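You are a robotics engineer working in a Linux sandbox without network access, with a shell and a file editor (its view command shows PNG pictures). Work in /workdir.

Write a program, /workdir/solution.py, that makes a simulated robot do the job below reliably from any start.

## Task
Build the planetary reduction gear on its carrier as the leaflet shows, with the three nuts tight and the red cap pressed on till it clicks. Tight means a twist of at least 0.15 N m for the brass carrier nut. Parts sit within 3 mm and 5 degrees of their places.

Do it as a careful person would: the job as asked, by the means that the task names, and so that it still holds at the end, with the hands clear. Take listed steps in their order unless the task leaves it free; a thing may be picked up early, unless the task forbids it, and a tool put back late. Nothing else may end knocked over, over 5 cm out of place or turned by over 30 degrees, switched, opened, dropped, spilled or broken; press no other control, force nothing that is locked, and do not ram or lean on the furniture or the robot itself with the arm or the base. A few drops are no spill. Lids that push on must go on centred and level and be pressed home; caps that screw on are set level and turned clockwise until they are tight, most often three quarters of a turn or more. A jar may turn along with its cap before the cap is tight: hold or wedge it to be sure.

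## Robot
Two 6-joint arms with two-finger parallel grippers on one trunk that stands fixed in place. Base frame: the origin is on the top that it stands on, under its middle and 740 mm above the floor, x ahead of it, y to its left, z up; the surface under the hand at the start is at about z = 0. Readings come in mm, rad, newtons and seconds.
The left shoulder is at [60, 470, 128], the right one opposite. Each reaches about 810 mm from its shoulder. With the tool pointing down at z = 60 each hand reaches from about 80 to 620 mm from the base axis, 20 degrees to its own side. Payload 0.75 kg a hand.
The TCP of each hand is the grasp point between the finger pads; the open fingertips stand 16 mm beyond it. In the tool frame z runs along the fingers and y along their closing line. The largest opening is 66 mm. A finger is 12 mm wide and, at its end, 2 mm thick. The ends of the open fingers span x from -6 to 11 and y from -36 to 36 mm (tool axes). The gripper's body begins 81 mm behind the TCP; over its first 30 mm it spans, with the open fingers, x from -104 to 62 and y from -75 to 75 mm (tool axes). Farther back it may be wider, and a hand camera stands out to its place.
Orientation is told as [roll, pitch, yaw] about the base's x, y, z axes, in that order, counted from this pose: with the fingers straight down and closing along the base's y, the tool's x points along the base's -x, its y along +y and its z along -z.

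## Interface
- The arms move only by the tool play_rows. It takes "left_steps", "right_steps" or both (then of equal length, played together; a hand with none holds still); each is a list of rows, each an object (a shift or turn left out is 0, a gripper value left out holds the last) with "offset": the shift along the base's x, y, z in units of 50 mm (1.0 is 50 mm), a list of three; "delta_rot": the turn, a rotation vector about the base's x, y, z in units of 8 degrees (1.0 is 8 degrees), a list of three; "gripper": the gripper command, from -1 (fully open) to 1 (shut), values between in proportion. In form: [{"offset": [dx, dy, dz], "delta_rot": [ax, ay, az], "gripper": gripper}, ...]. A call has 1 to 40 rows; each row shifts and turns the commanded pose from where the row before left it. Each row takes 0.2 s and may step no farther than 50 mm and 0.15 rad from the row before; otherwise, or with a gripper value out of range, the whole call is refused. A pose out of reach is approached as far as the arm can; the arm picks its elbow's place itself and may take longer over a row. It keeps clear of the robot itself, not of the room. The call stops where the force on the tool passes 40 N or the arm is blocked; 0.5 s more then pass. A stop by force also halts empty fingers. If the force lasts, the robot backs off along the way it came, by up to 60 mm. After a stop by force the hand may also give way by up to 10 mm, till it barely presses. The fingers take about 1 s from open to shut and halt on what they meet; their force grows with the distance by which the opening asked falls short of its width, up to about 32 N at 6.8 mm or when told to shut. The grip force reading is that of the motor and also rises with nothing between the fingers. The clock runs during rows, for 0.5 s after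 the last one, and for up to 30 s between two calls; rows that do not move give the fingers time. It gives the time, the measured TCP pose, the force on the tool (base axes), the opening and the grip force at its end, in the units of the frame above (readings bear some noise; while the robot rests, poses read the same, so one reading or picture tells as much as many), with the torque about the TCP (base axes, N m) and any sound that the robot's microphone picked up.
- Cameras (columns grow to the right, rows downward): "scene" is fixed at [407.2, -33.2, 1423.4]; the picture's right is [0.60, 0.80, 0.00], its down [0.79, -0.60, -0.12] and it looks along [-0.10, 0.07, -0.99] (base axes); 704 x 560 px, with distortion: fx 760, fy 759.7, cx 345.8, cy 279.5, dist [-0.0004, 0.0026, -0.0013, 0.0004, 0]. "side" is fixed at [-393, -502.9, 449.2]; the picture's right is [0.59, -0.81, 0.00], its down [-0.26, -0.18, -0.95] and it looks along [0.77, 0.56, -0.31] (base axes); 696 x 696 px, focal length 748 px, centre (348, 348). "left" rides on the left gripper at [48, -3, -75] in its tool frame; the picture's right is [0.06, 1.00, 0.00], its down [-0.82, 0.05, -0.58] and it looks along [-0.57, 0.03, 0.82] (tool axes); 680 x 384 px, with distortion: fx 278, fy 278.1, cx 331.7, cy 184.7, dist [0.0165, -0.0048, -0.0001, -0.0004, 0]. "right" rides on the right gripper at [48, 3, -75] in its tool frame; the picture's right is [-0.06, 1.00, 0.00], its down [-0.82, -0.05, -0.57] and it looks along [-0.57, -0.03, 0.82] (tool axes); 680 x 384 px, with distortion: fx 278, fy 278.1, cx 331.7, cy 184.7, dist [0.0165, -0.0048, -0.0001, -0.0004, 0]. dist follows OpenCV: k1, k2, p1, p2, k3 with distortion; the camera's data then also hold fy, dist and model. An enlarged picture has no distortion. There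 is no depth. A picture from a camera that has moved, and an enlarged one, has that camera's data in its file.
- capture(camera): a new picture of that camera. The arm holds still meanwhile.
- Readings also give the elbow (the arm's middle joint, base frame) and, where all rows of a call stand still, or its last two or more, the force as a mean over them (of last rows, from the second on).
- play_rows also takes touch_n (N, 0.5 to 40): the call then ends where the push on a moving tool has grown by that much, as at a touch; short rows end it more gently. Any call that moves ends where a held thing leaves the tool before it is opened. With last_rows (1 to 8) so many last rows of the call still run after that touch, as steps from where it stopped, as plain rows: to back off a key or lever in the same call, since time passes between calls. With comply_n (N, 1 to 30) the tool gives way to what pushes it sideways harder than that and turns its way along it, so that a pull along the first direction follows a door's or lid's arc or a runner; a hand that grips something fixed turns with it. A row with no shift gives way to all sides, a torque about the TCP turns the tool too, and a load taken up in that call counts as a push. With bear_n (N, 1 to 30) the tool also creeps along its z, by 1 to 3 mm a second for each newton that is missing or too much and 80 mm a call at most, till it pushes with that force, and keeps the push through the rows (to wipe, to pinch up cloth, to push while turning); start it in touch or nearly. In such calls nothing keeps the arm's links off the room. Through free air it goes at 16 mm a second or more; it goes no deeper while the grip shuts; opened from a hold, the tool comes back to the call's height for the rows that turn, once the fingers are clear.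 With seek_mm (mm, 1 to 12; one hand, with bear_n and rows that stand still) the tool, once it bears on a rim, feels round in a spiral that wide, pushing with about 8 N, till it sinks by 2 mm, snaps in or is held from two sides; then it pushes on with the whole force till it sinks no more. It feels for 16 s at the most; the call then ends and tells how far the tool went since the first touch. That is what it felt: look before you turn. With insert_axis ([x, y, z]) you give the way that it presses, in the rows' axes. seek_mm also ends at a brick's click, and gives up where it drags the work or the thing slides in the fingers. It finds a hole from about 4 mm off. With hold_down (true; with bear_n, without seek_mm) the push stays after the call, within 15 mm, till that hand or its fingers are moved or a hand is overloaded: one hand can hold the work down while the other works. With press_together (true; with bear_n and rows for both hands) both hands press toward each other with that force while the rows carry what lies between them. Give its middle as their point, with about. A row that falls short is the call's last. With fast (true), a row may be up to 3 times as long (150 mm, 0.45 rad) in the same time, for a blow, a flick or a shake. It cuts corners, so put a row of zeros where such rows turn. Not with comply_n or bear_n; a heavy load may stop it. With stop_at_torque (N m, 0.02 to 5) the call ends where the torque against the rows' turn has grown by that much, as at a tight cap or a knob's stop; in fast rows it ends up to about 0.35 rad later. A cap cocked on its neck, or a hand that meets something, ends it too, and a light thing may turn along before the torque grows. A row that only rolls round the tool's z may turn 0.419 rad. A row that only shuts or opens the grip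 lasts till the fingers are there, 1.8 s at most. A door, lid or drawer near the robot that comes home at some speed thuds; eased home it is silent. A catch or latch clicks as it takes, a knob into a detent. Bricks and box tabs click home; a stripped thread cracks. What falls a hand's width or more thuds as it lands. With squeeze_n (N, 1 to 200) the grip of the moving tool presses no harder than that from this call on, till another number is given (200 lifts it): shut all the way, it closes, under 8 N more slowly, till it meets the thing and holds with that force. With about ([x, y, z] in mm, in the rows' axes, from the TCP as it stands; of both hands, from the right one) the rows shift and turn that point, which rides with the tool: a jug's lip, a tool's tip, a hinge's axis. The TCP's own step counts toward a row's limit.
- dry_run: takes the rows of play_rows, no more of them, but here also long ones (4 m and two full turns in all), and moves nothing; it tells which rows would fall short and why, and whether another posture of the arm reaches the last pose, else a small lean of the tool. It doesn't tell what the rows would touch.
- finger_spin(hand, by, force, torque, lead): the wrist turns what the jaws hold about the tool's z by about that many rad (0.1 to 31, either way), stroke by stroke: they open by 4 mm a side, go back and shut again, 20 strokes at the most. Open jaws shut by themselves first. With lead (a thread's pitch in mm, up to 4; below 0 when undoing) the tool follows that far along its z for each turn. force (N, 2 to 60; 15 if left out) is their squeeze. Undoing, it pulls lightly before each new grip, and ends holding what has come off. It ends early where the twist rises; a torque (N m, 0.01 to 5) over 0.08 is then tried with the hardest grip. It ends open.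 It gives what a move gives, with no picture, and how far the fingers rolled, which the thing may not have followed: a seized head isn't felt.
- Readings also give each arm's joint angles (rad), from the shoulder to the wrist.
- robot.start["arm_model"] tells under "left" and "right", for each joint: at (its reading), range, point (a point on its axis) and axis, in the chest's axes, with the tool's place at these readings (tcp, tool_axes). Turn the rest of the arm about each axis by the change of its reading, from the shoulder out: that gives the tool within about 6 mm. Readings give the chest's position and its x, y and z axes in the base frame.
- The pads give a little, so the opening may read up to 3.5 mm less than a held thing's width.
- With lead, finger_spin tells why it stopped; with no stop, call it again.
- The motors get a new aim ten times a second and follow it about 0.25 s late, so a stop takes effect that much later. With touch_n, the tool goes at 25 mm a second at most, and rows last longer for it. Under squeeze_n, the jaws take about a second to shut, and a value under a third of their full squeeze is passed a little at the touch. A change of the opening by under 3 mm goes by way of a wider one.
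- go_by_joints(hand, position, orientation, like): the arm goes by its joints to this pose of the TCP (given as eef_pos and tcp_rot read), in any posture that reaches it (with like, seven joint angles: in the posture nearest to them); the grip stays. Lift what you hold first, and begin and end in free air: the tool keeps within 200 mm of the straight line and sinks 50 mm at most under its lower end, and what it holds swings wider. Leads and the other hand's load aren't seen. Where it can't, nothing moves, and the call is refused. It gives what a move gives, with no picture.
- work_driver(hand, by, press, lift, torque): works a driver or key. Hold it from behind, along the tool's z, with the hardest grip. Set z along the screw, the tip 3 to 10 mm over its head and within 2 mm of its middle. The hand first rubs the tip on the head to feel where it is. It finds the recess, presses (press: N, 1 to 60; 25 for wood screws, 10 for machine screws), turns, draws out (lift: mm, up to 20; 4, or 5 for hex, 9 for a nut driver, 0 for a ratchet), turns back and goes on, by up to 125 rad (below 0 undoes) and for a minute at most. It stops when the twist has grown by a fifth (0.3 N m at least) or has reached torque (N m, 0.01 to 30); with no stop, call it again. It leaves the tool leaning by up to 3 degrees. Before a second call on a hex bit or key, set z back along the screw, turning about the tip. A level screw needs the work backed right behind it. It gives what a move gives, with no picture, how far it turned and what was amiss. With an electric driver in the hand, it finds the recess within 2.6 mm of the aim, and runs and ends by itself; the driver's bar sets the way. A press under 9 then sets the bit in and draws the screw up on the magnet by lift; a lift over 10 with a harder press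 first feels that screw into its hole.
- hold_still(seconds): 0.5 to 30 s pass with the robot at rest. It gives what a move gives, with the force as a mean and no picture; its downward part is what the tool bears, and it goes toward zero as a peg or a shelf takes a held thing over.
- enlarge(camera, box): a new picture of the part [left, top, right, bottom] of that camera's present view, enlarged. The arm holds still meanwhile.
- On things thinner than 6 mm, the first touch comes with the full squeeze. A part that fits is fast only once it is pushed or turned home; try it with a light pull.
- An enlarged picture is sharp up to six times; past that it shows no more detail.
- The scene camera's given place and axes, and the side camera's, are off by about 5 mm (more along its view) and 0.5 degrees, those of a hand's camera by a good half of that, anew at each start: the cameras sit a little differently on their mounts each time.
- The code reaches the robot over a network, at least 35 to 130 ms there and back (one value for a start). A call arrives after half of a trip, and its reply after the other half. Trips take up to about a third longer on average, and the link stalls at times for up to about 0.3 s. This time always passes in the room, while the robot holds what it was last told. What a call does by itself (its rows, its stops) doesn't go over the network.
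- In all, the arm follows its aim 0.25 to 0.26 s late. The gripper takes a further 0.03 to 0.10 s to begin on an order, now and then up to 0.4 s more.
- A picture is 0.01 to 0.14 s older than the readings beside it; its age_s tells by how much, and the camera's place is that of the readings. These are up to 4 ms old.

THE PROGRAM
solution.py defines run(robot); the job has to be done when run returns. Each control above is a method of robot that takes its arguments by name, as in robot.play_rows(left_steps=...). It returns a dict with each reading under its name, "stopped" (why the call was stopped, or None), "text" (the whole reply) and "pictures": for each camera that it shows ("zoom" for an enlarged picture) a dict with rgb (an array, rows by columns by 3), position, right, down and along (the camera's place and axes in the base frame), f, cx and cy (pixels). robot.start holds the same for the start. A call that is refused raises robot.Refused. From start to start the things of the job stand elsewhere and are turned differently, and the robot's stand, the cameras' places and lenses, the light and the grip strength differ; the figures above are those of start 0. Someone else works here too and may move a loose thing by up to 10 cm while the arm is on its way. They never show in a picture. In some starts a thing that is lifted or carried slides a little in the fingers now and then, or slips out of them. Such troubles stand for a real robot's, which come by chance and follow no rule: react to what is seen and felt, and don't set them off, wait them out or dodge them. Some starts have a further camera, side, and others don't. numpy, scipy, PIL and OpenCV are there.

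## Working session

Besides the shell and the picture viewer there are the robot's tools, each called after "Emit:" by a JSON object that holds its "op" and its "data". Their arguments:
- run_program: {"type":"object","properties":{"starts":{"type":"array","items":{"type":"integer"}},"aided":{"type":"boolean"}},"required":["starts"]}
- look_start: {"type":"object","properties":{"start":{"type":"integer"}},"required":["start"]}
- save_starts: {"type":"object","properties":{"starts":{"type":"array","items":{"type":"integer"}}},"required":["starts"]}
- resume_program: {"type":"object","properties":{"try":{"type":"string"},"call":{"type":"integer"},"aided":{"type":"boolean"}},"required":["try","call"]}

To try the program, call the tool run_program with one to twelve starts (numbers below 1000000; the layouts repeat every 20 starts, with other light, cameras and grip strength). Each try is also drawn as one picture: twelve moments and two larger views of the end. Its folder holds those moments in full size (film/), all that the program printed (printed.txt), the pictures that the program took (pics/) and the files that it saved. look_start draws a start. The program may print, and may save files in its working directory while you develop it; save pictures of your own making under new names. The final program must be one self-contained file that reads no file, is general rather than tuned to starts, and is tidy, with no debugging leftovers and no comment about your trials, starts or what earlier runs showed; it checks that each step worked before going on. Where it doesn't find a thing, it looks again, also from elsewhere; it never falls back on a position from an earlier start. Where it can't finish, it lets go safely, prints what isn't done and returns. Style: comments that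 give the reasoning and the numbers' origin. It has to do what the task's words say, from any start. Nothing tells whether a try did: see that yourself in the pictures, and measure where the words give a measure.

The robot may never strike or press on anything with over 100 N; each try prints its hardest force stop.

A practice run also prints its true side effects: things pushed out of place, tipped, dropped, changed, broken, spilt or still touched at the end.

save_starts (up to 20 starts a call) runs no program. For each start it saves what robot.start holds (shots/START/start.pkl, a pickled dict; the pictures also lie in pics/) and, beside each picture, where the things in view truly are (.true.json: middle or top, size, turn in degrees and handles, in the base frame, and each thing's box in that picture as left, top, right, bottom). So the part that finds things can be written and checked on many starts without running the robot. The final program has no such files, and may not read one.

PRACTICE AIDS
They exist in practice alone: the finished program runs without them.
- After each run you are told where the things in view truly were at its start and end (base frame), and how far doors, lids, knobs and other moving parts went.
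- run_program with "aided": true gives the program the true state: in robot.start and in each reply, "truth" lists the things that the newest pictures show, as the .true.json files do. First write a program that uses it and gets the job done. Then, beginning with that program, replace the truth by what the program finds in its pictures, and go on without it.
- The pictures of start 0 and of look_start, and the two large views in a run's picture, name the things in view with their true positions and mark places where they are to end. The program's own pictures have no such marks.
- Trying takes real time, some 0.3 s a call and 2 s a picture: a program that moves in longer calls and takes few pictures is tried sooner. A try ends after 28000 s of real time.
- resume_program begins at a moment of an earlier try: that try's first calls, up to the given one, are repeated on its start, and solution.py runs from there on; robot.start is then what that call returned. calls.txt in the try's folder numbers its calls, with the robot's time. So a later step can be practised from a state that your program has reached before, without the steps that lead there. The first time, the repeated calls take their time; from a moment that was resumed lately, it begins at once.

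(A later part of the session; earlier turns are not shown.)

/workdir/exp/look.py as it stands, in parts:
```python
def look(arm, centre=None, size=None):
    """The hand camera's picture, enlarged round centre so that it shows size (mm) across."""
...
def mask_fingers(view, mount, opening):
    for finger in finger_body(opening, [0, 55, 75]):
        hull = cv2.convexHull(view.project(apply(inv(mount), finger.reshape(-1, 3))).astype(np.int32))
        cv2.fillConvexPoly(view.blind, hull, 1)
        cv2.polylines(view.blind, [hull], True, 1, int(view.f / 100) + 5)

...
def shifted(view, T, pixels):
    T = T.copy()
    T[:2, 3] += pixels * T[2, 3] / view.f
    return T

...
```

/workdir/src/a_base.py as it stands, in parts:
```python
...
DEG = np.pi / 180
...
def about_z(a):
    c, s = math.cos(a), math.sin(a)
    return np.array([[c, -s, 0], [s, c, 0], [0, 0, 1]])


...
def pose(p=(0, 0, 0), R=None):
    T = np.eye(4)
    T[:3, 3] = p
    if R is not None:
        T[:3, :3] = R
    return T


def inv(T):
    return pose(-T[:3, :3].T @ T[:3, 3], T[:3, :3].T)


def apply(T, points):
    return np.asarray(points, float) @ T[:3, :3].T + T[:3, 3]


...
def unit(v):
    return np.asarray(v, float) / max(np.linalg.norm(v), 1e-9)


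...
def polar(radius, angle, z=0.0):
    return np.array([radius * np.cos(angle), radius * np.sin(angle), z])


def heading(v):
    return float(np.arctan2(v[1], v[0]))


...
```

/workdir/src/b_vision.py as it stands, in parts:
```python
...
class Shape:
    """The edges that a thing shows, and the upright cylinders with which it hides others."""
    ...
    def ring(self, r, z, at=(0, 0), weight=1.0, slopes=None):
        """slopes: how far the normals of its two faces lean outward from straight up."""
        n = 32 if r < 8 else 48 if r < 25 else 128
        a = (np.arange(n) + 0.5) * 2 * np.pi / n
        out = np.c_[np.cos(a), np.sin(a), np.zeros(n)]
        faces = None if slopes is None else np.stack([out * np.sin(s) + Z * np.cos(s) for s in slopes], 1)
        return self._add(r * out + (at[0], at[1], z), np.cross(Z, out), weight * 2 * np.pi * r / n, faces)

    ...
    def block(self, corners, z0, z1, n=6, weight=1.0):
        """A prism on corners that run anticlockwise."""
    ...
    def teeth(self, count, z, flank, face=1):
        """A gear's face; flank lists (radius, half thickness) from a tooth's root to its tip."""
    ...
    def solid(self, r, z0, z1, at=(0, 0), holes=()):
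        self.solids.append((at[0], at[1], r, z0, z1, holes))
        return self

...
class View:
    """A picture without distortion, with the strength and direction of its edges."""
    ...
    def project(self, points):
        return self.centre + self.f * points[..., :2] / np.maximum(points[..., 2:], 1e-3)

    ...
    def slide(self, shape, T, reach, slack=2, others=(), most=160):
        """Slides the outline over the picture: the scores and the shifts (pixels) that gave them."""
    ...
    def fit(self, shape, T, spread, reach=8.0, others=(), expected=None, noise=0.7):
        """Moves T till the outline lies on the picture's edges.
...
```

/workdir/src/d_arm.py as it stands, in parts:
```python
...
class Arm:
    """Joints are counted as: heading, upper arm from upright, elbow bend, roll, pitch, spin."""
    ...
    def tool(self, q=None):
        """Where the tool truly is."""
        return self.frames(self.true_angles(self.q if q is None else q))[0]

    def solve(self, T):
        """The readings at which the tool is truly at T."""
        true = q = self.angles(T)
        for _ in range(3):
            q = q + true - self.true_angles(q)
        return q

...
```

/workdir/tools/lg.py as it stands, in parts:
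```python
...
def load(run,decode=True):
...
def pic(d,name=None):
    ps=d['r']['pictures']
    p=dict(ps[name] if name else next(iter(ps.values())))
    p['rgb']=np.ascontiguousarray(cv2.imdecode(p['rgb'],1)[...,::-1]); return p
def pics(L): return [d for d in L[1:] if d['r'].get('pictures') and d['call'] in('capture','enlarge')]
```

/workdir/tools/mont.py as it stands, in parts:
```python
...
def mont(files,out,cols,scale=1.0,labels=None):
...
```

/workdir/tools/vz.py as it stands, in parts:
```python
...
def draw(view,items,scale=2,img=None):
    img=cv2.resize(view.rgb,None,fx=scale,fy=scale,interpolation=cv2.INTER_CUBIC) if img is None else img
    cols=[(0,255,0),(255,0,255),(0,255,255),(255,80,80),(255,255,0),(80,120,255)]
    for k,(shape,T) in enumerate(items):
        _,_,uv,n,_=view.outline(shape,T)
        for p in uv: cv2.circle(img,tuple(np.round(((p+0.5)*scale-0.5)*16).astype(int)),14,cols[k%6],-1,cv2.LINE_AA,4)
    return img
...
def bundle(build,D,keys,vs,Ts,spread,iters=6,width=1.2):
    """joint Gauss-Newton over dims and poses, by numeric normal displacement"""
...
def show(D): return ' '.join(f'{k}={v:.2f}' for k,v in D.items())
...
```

View /workdir/view/a.png

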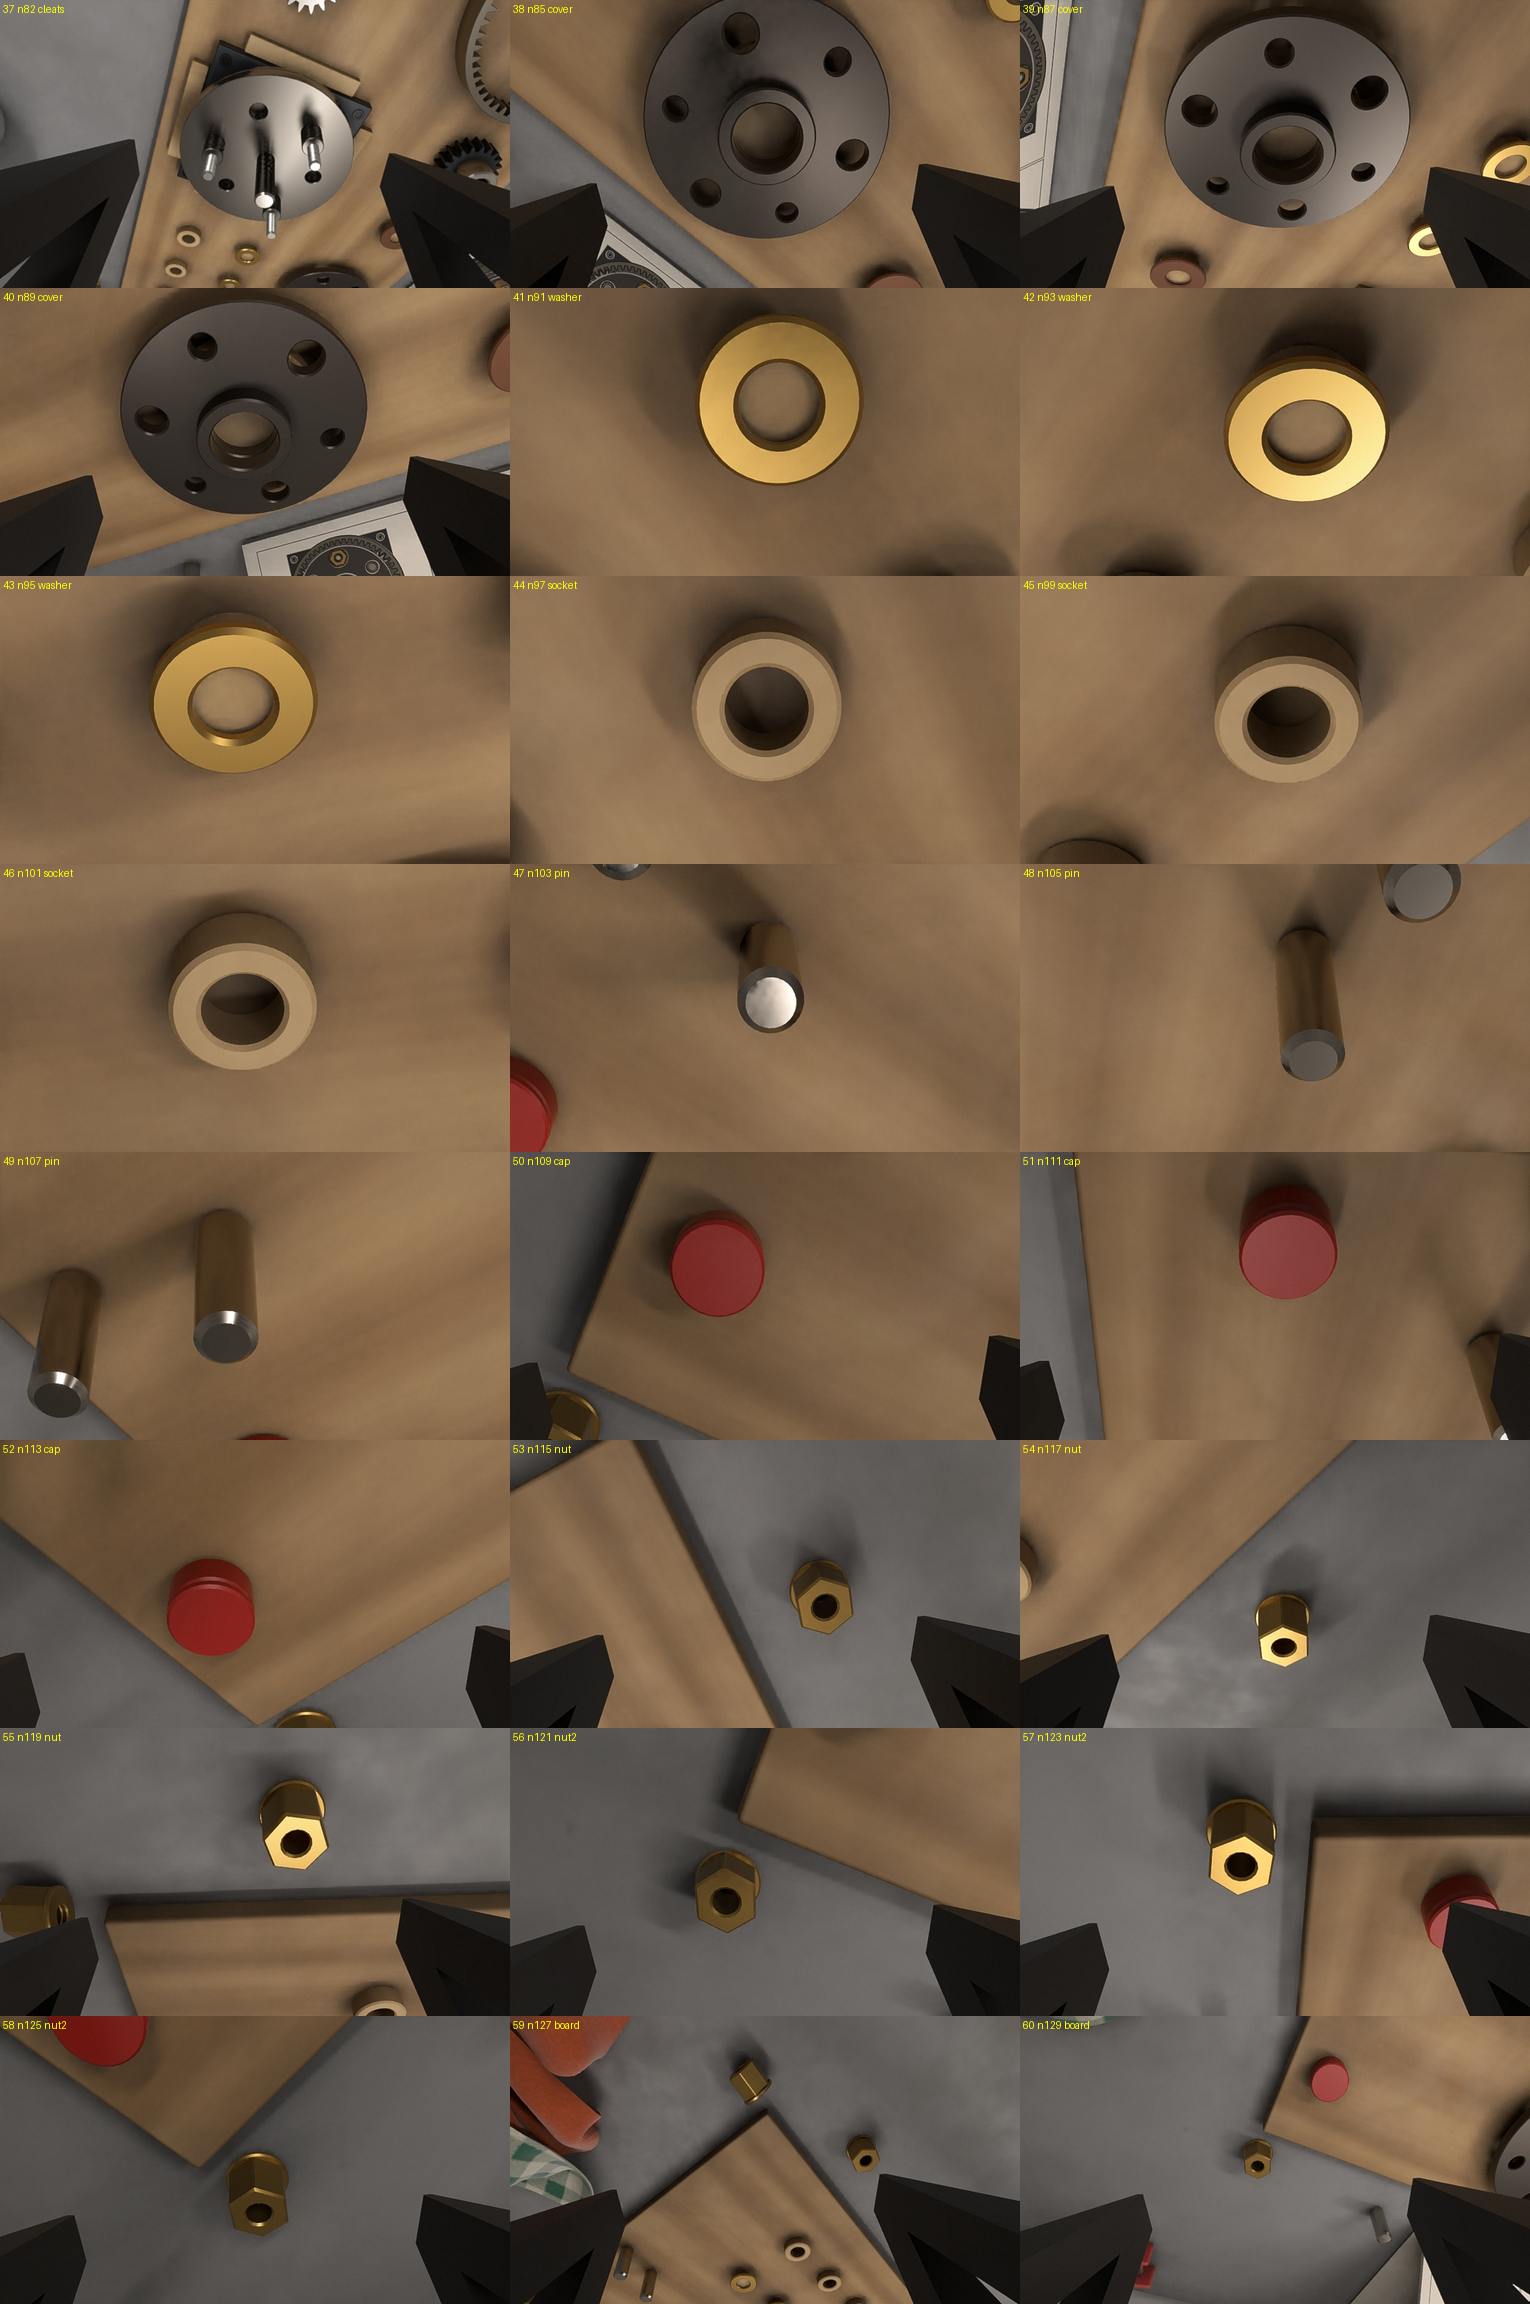

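View /workdir/view/b.png

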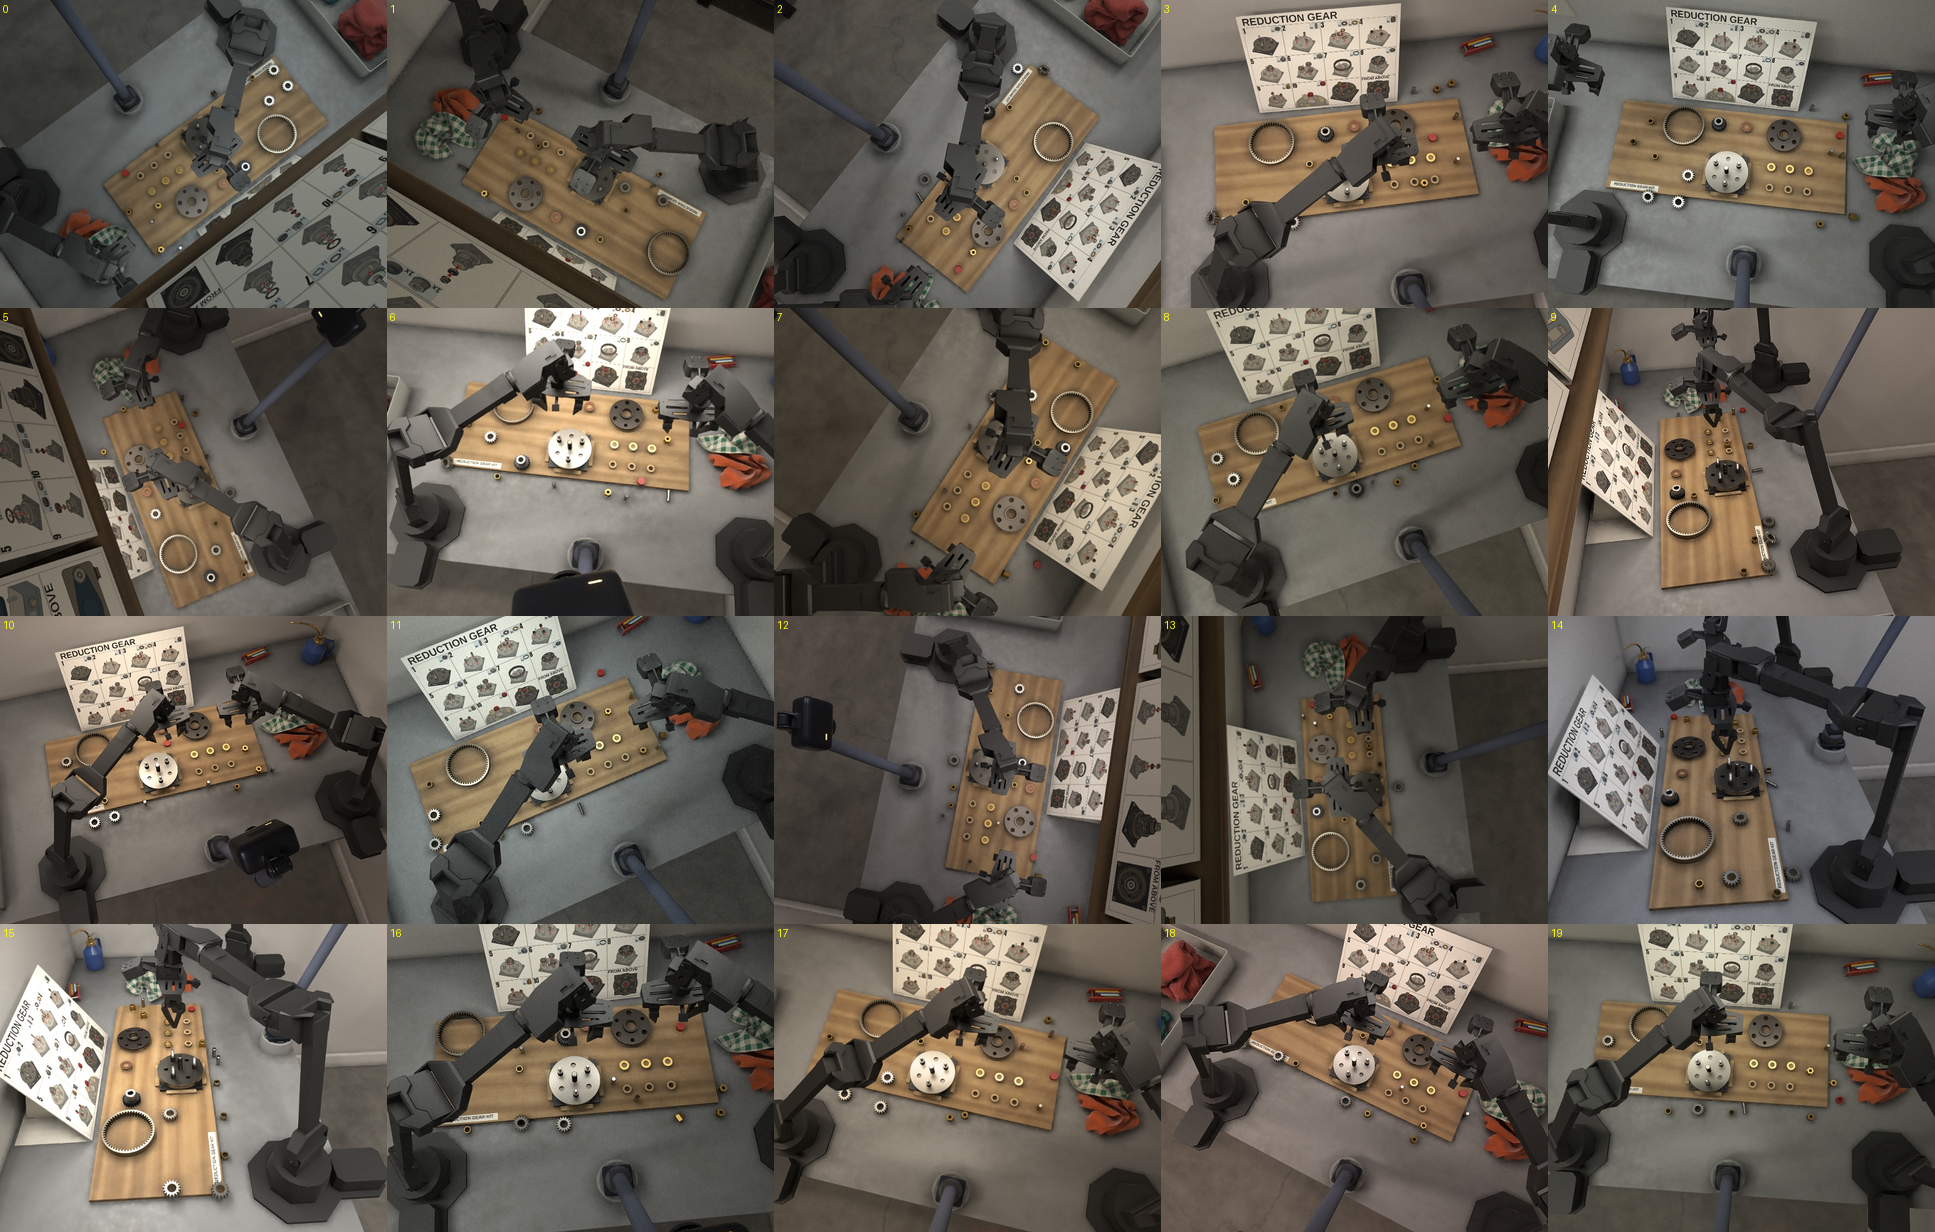

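```bash
cd /workdir
cat > tools/r8.py <<'E'
import pickle,sys
sys.path.insert(0,'/workdir/tools')
for f in ('src/a_base.py','src/b_vision.py','exp/shapes.py','src/d_arm.py','exp/look.py','tools/vz.py'): exec(open('/workdir/'+f).read())
class Rb: pass
VIEWS={}
for k in (4,24,44,64):
    run=f'008_start{k}'; LL=load(run); r=Rb(); r.start=dict(LL[0]['r']); r.start['pictures']={n:pic(LL[0],n) for n in LL[0]['r']['pictures']}
    arms={s:Arm(r,s) for s in('left','right')}; S,errs,car=pickle.load(open(f'/workdir/runs/{run}/cal.pkl','rb'))
    arms['left'].errors,arms['right'].errors=errs
    for d,(tag,side,q,w) in zip(pics(LL),pickle.load(open(f'/workdir/runs/{run}/meta.pkl','rb'))):
        VIEWS.setdefault(tag,[]).append((k,d,arms[side].tool(q)@arms[side].mount,arms[side].mount,w))
def views(tag,ks=(4,24,44,64)):
    out=[]
    for k,d,T,m,w in VIEWS[tag]:
        if k in ks: v=View(pic(d),T); mask_fingers(v,m,w); v.k=k; out.append(v)
    return out
E
cat > /tmp/d1.py <<'E'
exec(open('/workdir/tools/r8.py').read())
def tube(D): return Shape().tube(D['r'],0,D['h'],D['b'],bore=D.get('bore',0),bore_bevel=D.get('bb',0))
def planet(D):
    s=Shape().teeth(16,D['h'],[(D['r0'],D['w0']),(D['r1'],D['w1']),(D['r2'],D['w2'])]).tube(0,0,D['h'],0,bore=D['bore'],bore_bevel=D['bb']); s.solid(D['r0'],0,D['h'],holes=[(0,0,D['bore'])]); return s
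def sun(D):
    s=Shape().teeth(20,D['h'],[(D['r0'],D['w0']),(D['r1'],D['w1']),(D['r2'],D['w2'])]).tube(D['hub'],D['h'],D['H'],D['b'],bore=D['bore'],bore_bevel=D['bb'],foot=False); return s
def annulus(D):
    s=Shape().teeth(52,D['h'],[(D['r0'],D['w0']),(D['r1'],D['w1']),(D['r2'],D['w2'])]).ring(D['R'],D['h']).ring(D['R'],0,slopes=(1.57,1.57)); return s
def cover(D):
    s=Shape().tube(D['R'],0,D['h'],D['b']).tube(D['hub'],D['h'],D['H'],D['hb'],foot=False).ring(D['hub'],D['h']).tube(0,0,D['H'],0,bore=D['bore'],bore_bevel=D['bb'],foot=False)
    for k in range(3): s.ring(D['big'],D['h'],polar(D['pr'],k*120*DEG)).ring(D['small'],D['h'],polar(D['pr'],(60+k*120)*DEG))
    return s
def nut(D):
    s=Shape().block([polar(D['a']/np.cos(30*DEG),k*60*DEG) for k in range(6)],D['f'],D['h']).ring(D['fr'],D['f']).ring(D['fr'],0,slopes=(1.57,1.57)).tube(0,0,D['h'],0,bore=D['bore'],bore_bevel=D['bb'],foot=False).solid(D['a'],D['f'],D['h'],holes=[(0,0,D['bore'])]); return s
P={'washer':(tube,dict(r=13.5,h=3,b=.6,bore=6.5,bb=.8),[295,-113,21],0),
'thrust':(tube,dict(r=17.5,h=3,b=.6,bore=7.6,bb=.8),[420,35,21],0),
'socket':(tube,dict(r=12,h=12,b=.8,bore=6.6,bb=1),[227,-113,12],0),
'pin':(tube,dict(r=6,h=36,b=1.4),[362,-235,12],0),
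'cage':(tube,dict(r=9,h=16,b=.4,bore=6.3,bb=.6),[288,310,12],0),
'cap':(tube,dict(r=11.5,h=16,b=.6),[420,-258,12],0),
'planet':(planet,dict(h=16,r0=15.2,w0=2,r1=18,w1=1.3,r2=20.2,w2=.4,bore=9.4,bb=.6),[239,198,12],16),
'sun':(sun,dict(h=16,H=34,r0=19.7,w0=2,r1=22.5,w1=1.3,r2=24.7,w2=.4,hub=13.5,b=1.3,bore=7.3,bb=1.2),[420,125,12],20),
'annulus':(annulus,dict(h=19,R=65.5,r0=61.3,w0=2.6,r1=58.5,w1=1.3,r2=56.3,w2=.5),[401,236,12],52),
'cover':(cover,dict(R=53.5,h=6,b=.5,hub=19.5,H=18,hb=1,bore=14,bb=1,big=7,small=5,pr=40.5),[403,-85,21],3),
'nut':(nut,dict(a=9,f=2,fr=10.8,h=21,bore=4.2,bb=.6),[150,-230,0],6),
'nut2':(nut,dict(a=9,f=2,fr=10.8,h=21,bore=4.2,bb=.6),[480,-280,0],6)}
imgs=[]
for tag in sys.argv[1:]:
    build,D,p,n=P[tag]; vs=views(tag,(24,44) if tag=='sun' else (4,24,44,64)); S=build(D); fits=[]
    for v in vs:
        best=[]
        for yaw in (np.arange(0,1,1/(24 if n==3 else 6))*2*np.pi/n if n else [0]):
            T=inv(v.T)@pose(p,about_z(yaw)); sc,sh=v.slide(S,T,int((25 if tag in('cap','nut','nut2','socket') else 4)*v.f/T[2,3]),3); best.append((sc.max(),shifted(v,T,sh[sc.argmax()])))
        best.sort(key=lambda t:-t[0])
        fits.append(max((v.fit(S,T,[3,3,.4,.003,.003,.1 if n else .001],6) for _,T in best[:2]),key=lambda f:f.score))
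    # common world position per run, by crossing the rays
    Ts=[]
    for k in sorted({v.k for v in vs}):
        A=np.zeros((3,3)); b=np.zeros(3); top=np.array([0,0,D.get('H',D['h'])])
        for v,f in zip(vs,fits):
            if v.k==k:
                c=apply(v.T@f.T,top); d=unit(c-v.T[:3,3]); M=np.eye(3)-np.outer(d,d); A+=M; b+=M@c
        print(tag,k,'top by rays',np.linalg.solve(A,b))
    Ts=[f.T for f in fits]
    keys=[k for k in D]
    D,Ts=bundle(build,D,keys,vs,Ts,[3,3,.4,.003,.003,.1 if n else .001],8,1.5)
    D,Ts=bundle(build,D,keys,vs,Ts,[3,3,.4,.003,.003,.1 if n else .001],5,1.0)
    print(tag,show(D),np.array([f.score for f in fits])); print(np.mean([(v.T@T)[:3,3] for v,T in zip(vs,Ts)],0),np.std([(v.T@T)[:3,3] for v,T in zip(vs,Ts)],0), [round(heading((v.T@T)[:,0])/DEG,1) for v,T in zip(vs,Ts)] if n else '')
    for i in (0,1) if tag!='washer' else (1,2):
        im=draw(vs[i],[(build(D),Ts[i])]); c=vs[i].project(apply(Ts[i],[0,0,D['h']/2]))*2; x=int(np.clip(c[0]-385,0,1360-770)); imgs.append(im[:770,x:x+770])
mont(imgs,'/workdir/view/a.png',4,0.62)
E
python /tmp/d1.py washer thrust socket pin cage cap
```

```text
washer 4 top by rays [ 290.32 -115.88   25.16]
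washer 24 top by rays [ 290.59 -115.47   24.91]
washer 44 top by rays [ 290.63 -116.06   25.32]
washer 64 top by rays [ 290.17 -116.05   24.88]
washer r=13.59 h=2.98 b=0.80 bore=6.61 bb=0.80 [0.65 0.67 0.6  0.7  0.72 0.66 0.65 0.68 0.62 0.7  0.71 0.64]
[ 290.65 -115.56   20.62] [0.65 0.47 0.26] 
thrust 4 top by rays [417.55  30.93  25.18]
thrust 24 top by rays [417.87  31.54  25.38]
thrust 44 top by rays [418.11  31.46  24.93]
thrust 64 top by rays [417.48  30.98  25.18]
thrust r=17.59 h=3.06 b=0.81 bore=7.59 bb=0.79 [0.76 0.66 0.62 0.8  0.72 0.69 0.77 0.71 0.67 0.71 0.64 0.6 ]
[417.96  31.05  21.27] [0.36 0.49 0.24] 
socket 4 top by rays [ 225.38 -115.44   23.27]
socket 24 top by rays [ 225.83 -114.95   22.97]
socket 44 top by rays [ 225.84 -115.36   23.06]
socket 64 top by rays [ 225.29 -115.49   23.11]
socket r=12.08 h=10.85 b=0.82 bore=6.78 bb=0.82 [0.68 0.57 0.58 0.77 0.67 0.67 0.71 0.59 0.65 0.72 0.6  0.62]
[ 225.78 -114.91   10.83] [0.6  0.46 0.33] 
pin 4 top by rays [ 365.3  -231.38   47.26]
pin 24 top by rays [ 356.46 -238.01   48.65]
pin 44 top by rays [ 362.17 -232.69   46.41]
pin 64 top by rays [ 361.31 -232.01   45.33]
pin r=6.02 h=36.19 b=1.48 [0.12 0.14 0.06 0.79 0.23 0.71 0.12 0.06 0.17 0.12 0.06 0.17]
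[ 361.25 -233.99   11.75] [3.53 3.   1.55] 
cage 4 top by rays [289.4  307.71  29.28]
cage 24 top by rays [289.21 307.89  29.74]
cage 44 top by rays [289.65 307.91  29.56]
cage 64 top by rays [289.44 307.41  29.2 ]
cage r=9.05 h=16.00 b=0.59 bore=6.41 bb=0.60 [0.55 0.65 0.56 0.62 0.68 0.65 0.6  0.67 0.64 0.57 0.63 0.57]
[289.04 307.99  15.26] [0.8  0.62 0.15] 
cap 4 top by rays [ 418.23 -268.96   24.94]
cap 24 top by rays [ 418.65 -268.84   25.13]
cap 44 top by rays [ 418.48 -269.04   25.87]
cap 64 top by rays [ 418.03 -268.91   25.56]
cap r=11.82 h=13.33 b=0.65 [0.65 0.6  0.51 0.75 0.66 0.59 0.67 0.53 0.52 0.68 0.54 0.51]
[ 418.33 -267.52    9.22] [1.28 1.28 3.08] 
```

View /workdir/view/a.png

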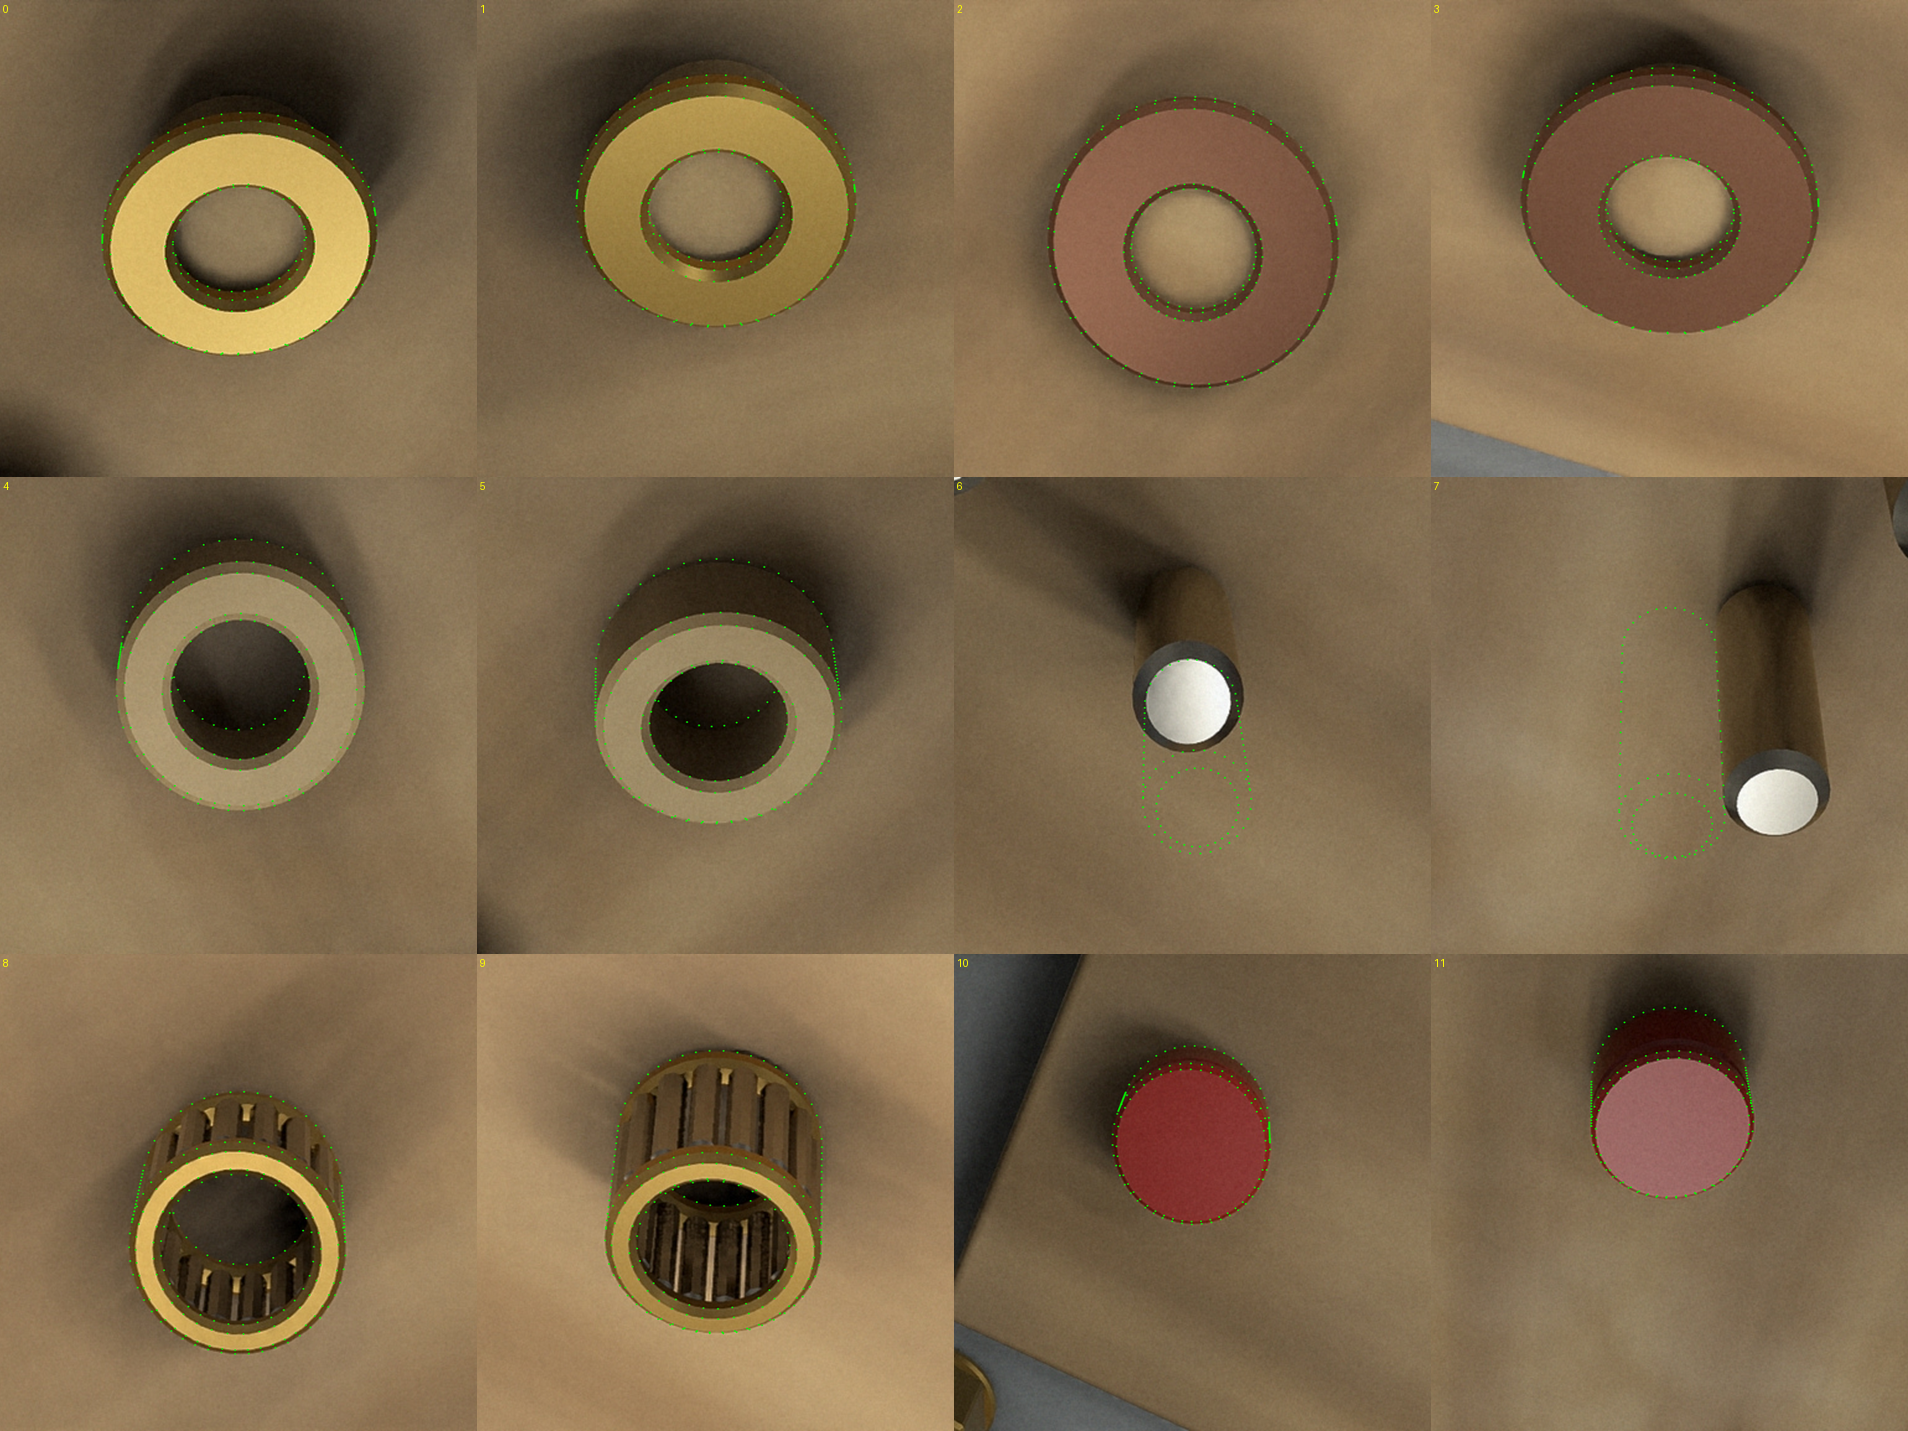

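```bash
cd /workdir && sed -i "s/(25 if tag in('cap','nut','nut2','socket') else 4)/(25 if tag in('cap','nut','nut2','socket') else 10)/" /tmp/d1.py && python /tmp/d1.py pin planet sun annulus cover nut
```

```text
pin 4 top by rays [ 355.61 -238.63   49.09]
pin 24 top by rays [ 356.09 -238.15   48.88]
pin 44 top by rays [ 355.97 -238.73   49.06]
pin 64 top by rays [ 355.52 -238.58   48.99]
pin r=6.05 h=36.37 b=1.48 [0.59 0.7  0.62 0.73 0.76 0.71 0.66 0.68 0.62 0.65 0.67 0.61]
[ 356.33 -238.28   10.54] [0.79 1.02 0.48] 
planet 4 top by rays [238.89 196.4   28.73]
planet 24 top by rays [239.1  196.79  28.86]
planet 44 top by rays [239.21 196.6   28.99]
planet 64 top by rays [239.   196.34  28.58]
planet h=16.11 r0=15.21 w0=1.82 r1=17.97 w1=1.13 r2=19.93 w2=0.43 bore=9.85 bb=0.49 [0.53 0.56 0.53 0.57 0.58 0.6  0.56 0.57 0.59 0.52 0.58 0.53]
[239.73 196.46  11.67] [0.5  0.55 1.34] [1.9, 1.9, 1.7, 1.9, 1.9, 1.8, 2.0, 2.1, 2.0, 1.9, 2.0, 1.6]
sun 24 top by rays [419.03 121.5   47.76]
sun 44 top by rays [419.29 121.54  47.49]
sun h=7.64 H=26.73 r0=20.26 w0=1.86 r1=22.51 w1=1.26 r2=25.20 w2=0.53 hub=14.56 b=1.25 bore=7.80 bb=1.26 [0.5  0.51 0.6  0.49 0.52 0.6 ]
[420.41 120.22  15.89] [1.97 2.17 0.64] [-0.5, -0.6, 17.0, -0.5, -0.6, -0.6]
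annulus 4 top by rays [401.55 231.96  31.86]
annulus 24 top by rays [401.27 232.56  32.41]
annulus 44 top by rays [401.57 232.62  32.33]
annulus 64 top by rays [401.26 231.94  32.65]
annulus h=19.62 R=65.21 r0=61.03 w0=2.20 r1=58.58 w1=1.19 r2=56.32 w2=0.78 [0.79 0.74 0.74 0.8  0.77 0.78 0.8  0.77 0.76 0.76 0.72 0.72]
[401.23 232.42  13.69] [0.46 0.5  0.14] [5.3, 5.2, 5.2, 5.3, 5.2, 5.2, 5.3, 5.2, 5.2, 5.2, 5.1, 5.2]
cover 4 top by rays [398.35 -88.78  41.43]
cover 24 top by rays [398.73 -88.44  41.64]
cover 44 top by rays [399.04 -89.16  42.03]
cover 64 top by rays [398.35 -88.88  41.86]
cover R=52.41 h=8.89 b=-0.02 hub=19.98 H=18.23 hb=0.11 bore=15.19 bb=-0.01 big=7.39 small=5.55 pr=39.78 [0.56 0.45 0.46 0.6  0.54 0.52 0.57 0.46 0.48 0.56 0.46 0.48]
[398.22 -89.31  24.3 ] [1.32 0.92 0.11] [-0.6, -0.5, -0.6, -0.7, 119.3, -0.5, -0.6, -0.7, -0.6, -0.6, -0.7, -0.4]
nut 4 top by rays [ 131.83 -217.72   21.55]
nut 24 top by rays [ 132.09 -217.1    21.51]
nut 44 top by rays [ 132.24 -217.24   21.24]
nut 64 top by rays [ 131.93 -217.64   20.97]
nut a=9.40 f=-0.05 fr=11.48 h=18.20 bore=4.86 bb=0.08 [0.61 0.32 0.38 0.72 0.34 0.43 0.64 0.33 0.4  0.64 0.3  0.38]
[ 136.74 -218.63    0.86] [3.03 2.89 8.85] [23.5, 23.1, 22.6, 19.2, 24.1, 19.4, 19.9, 24.0, 20.4, 19.5, 24.3, 19.5]
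```

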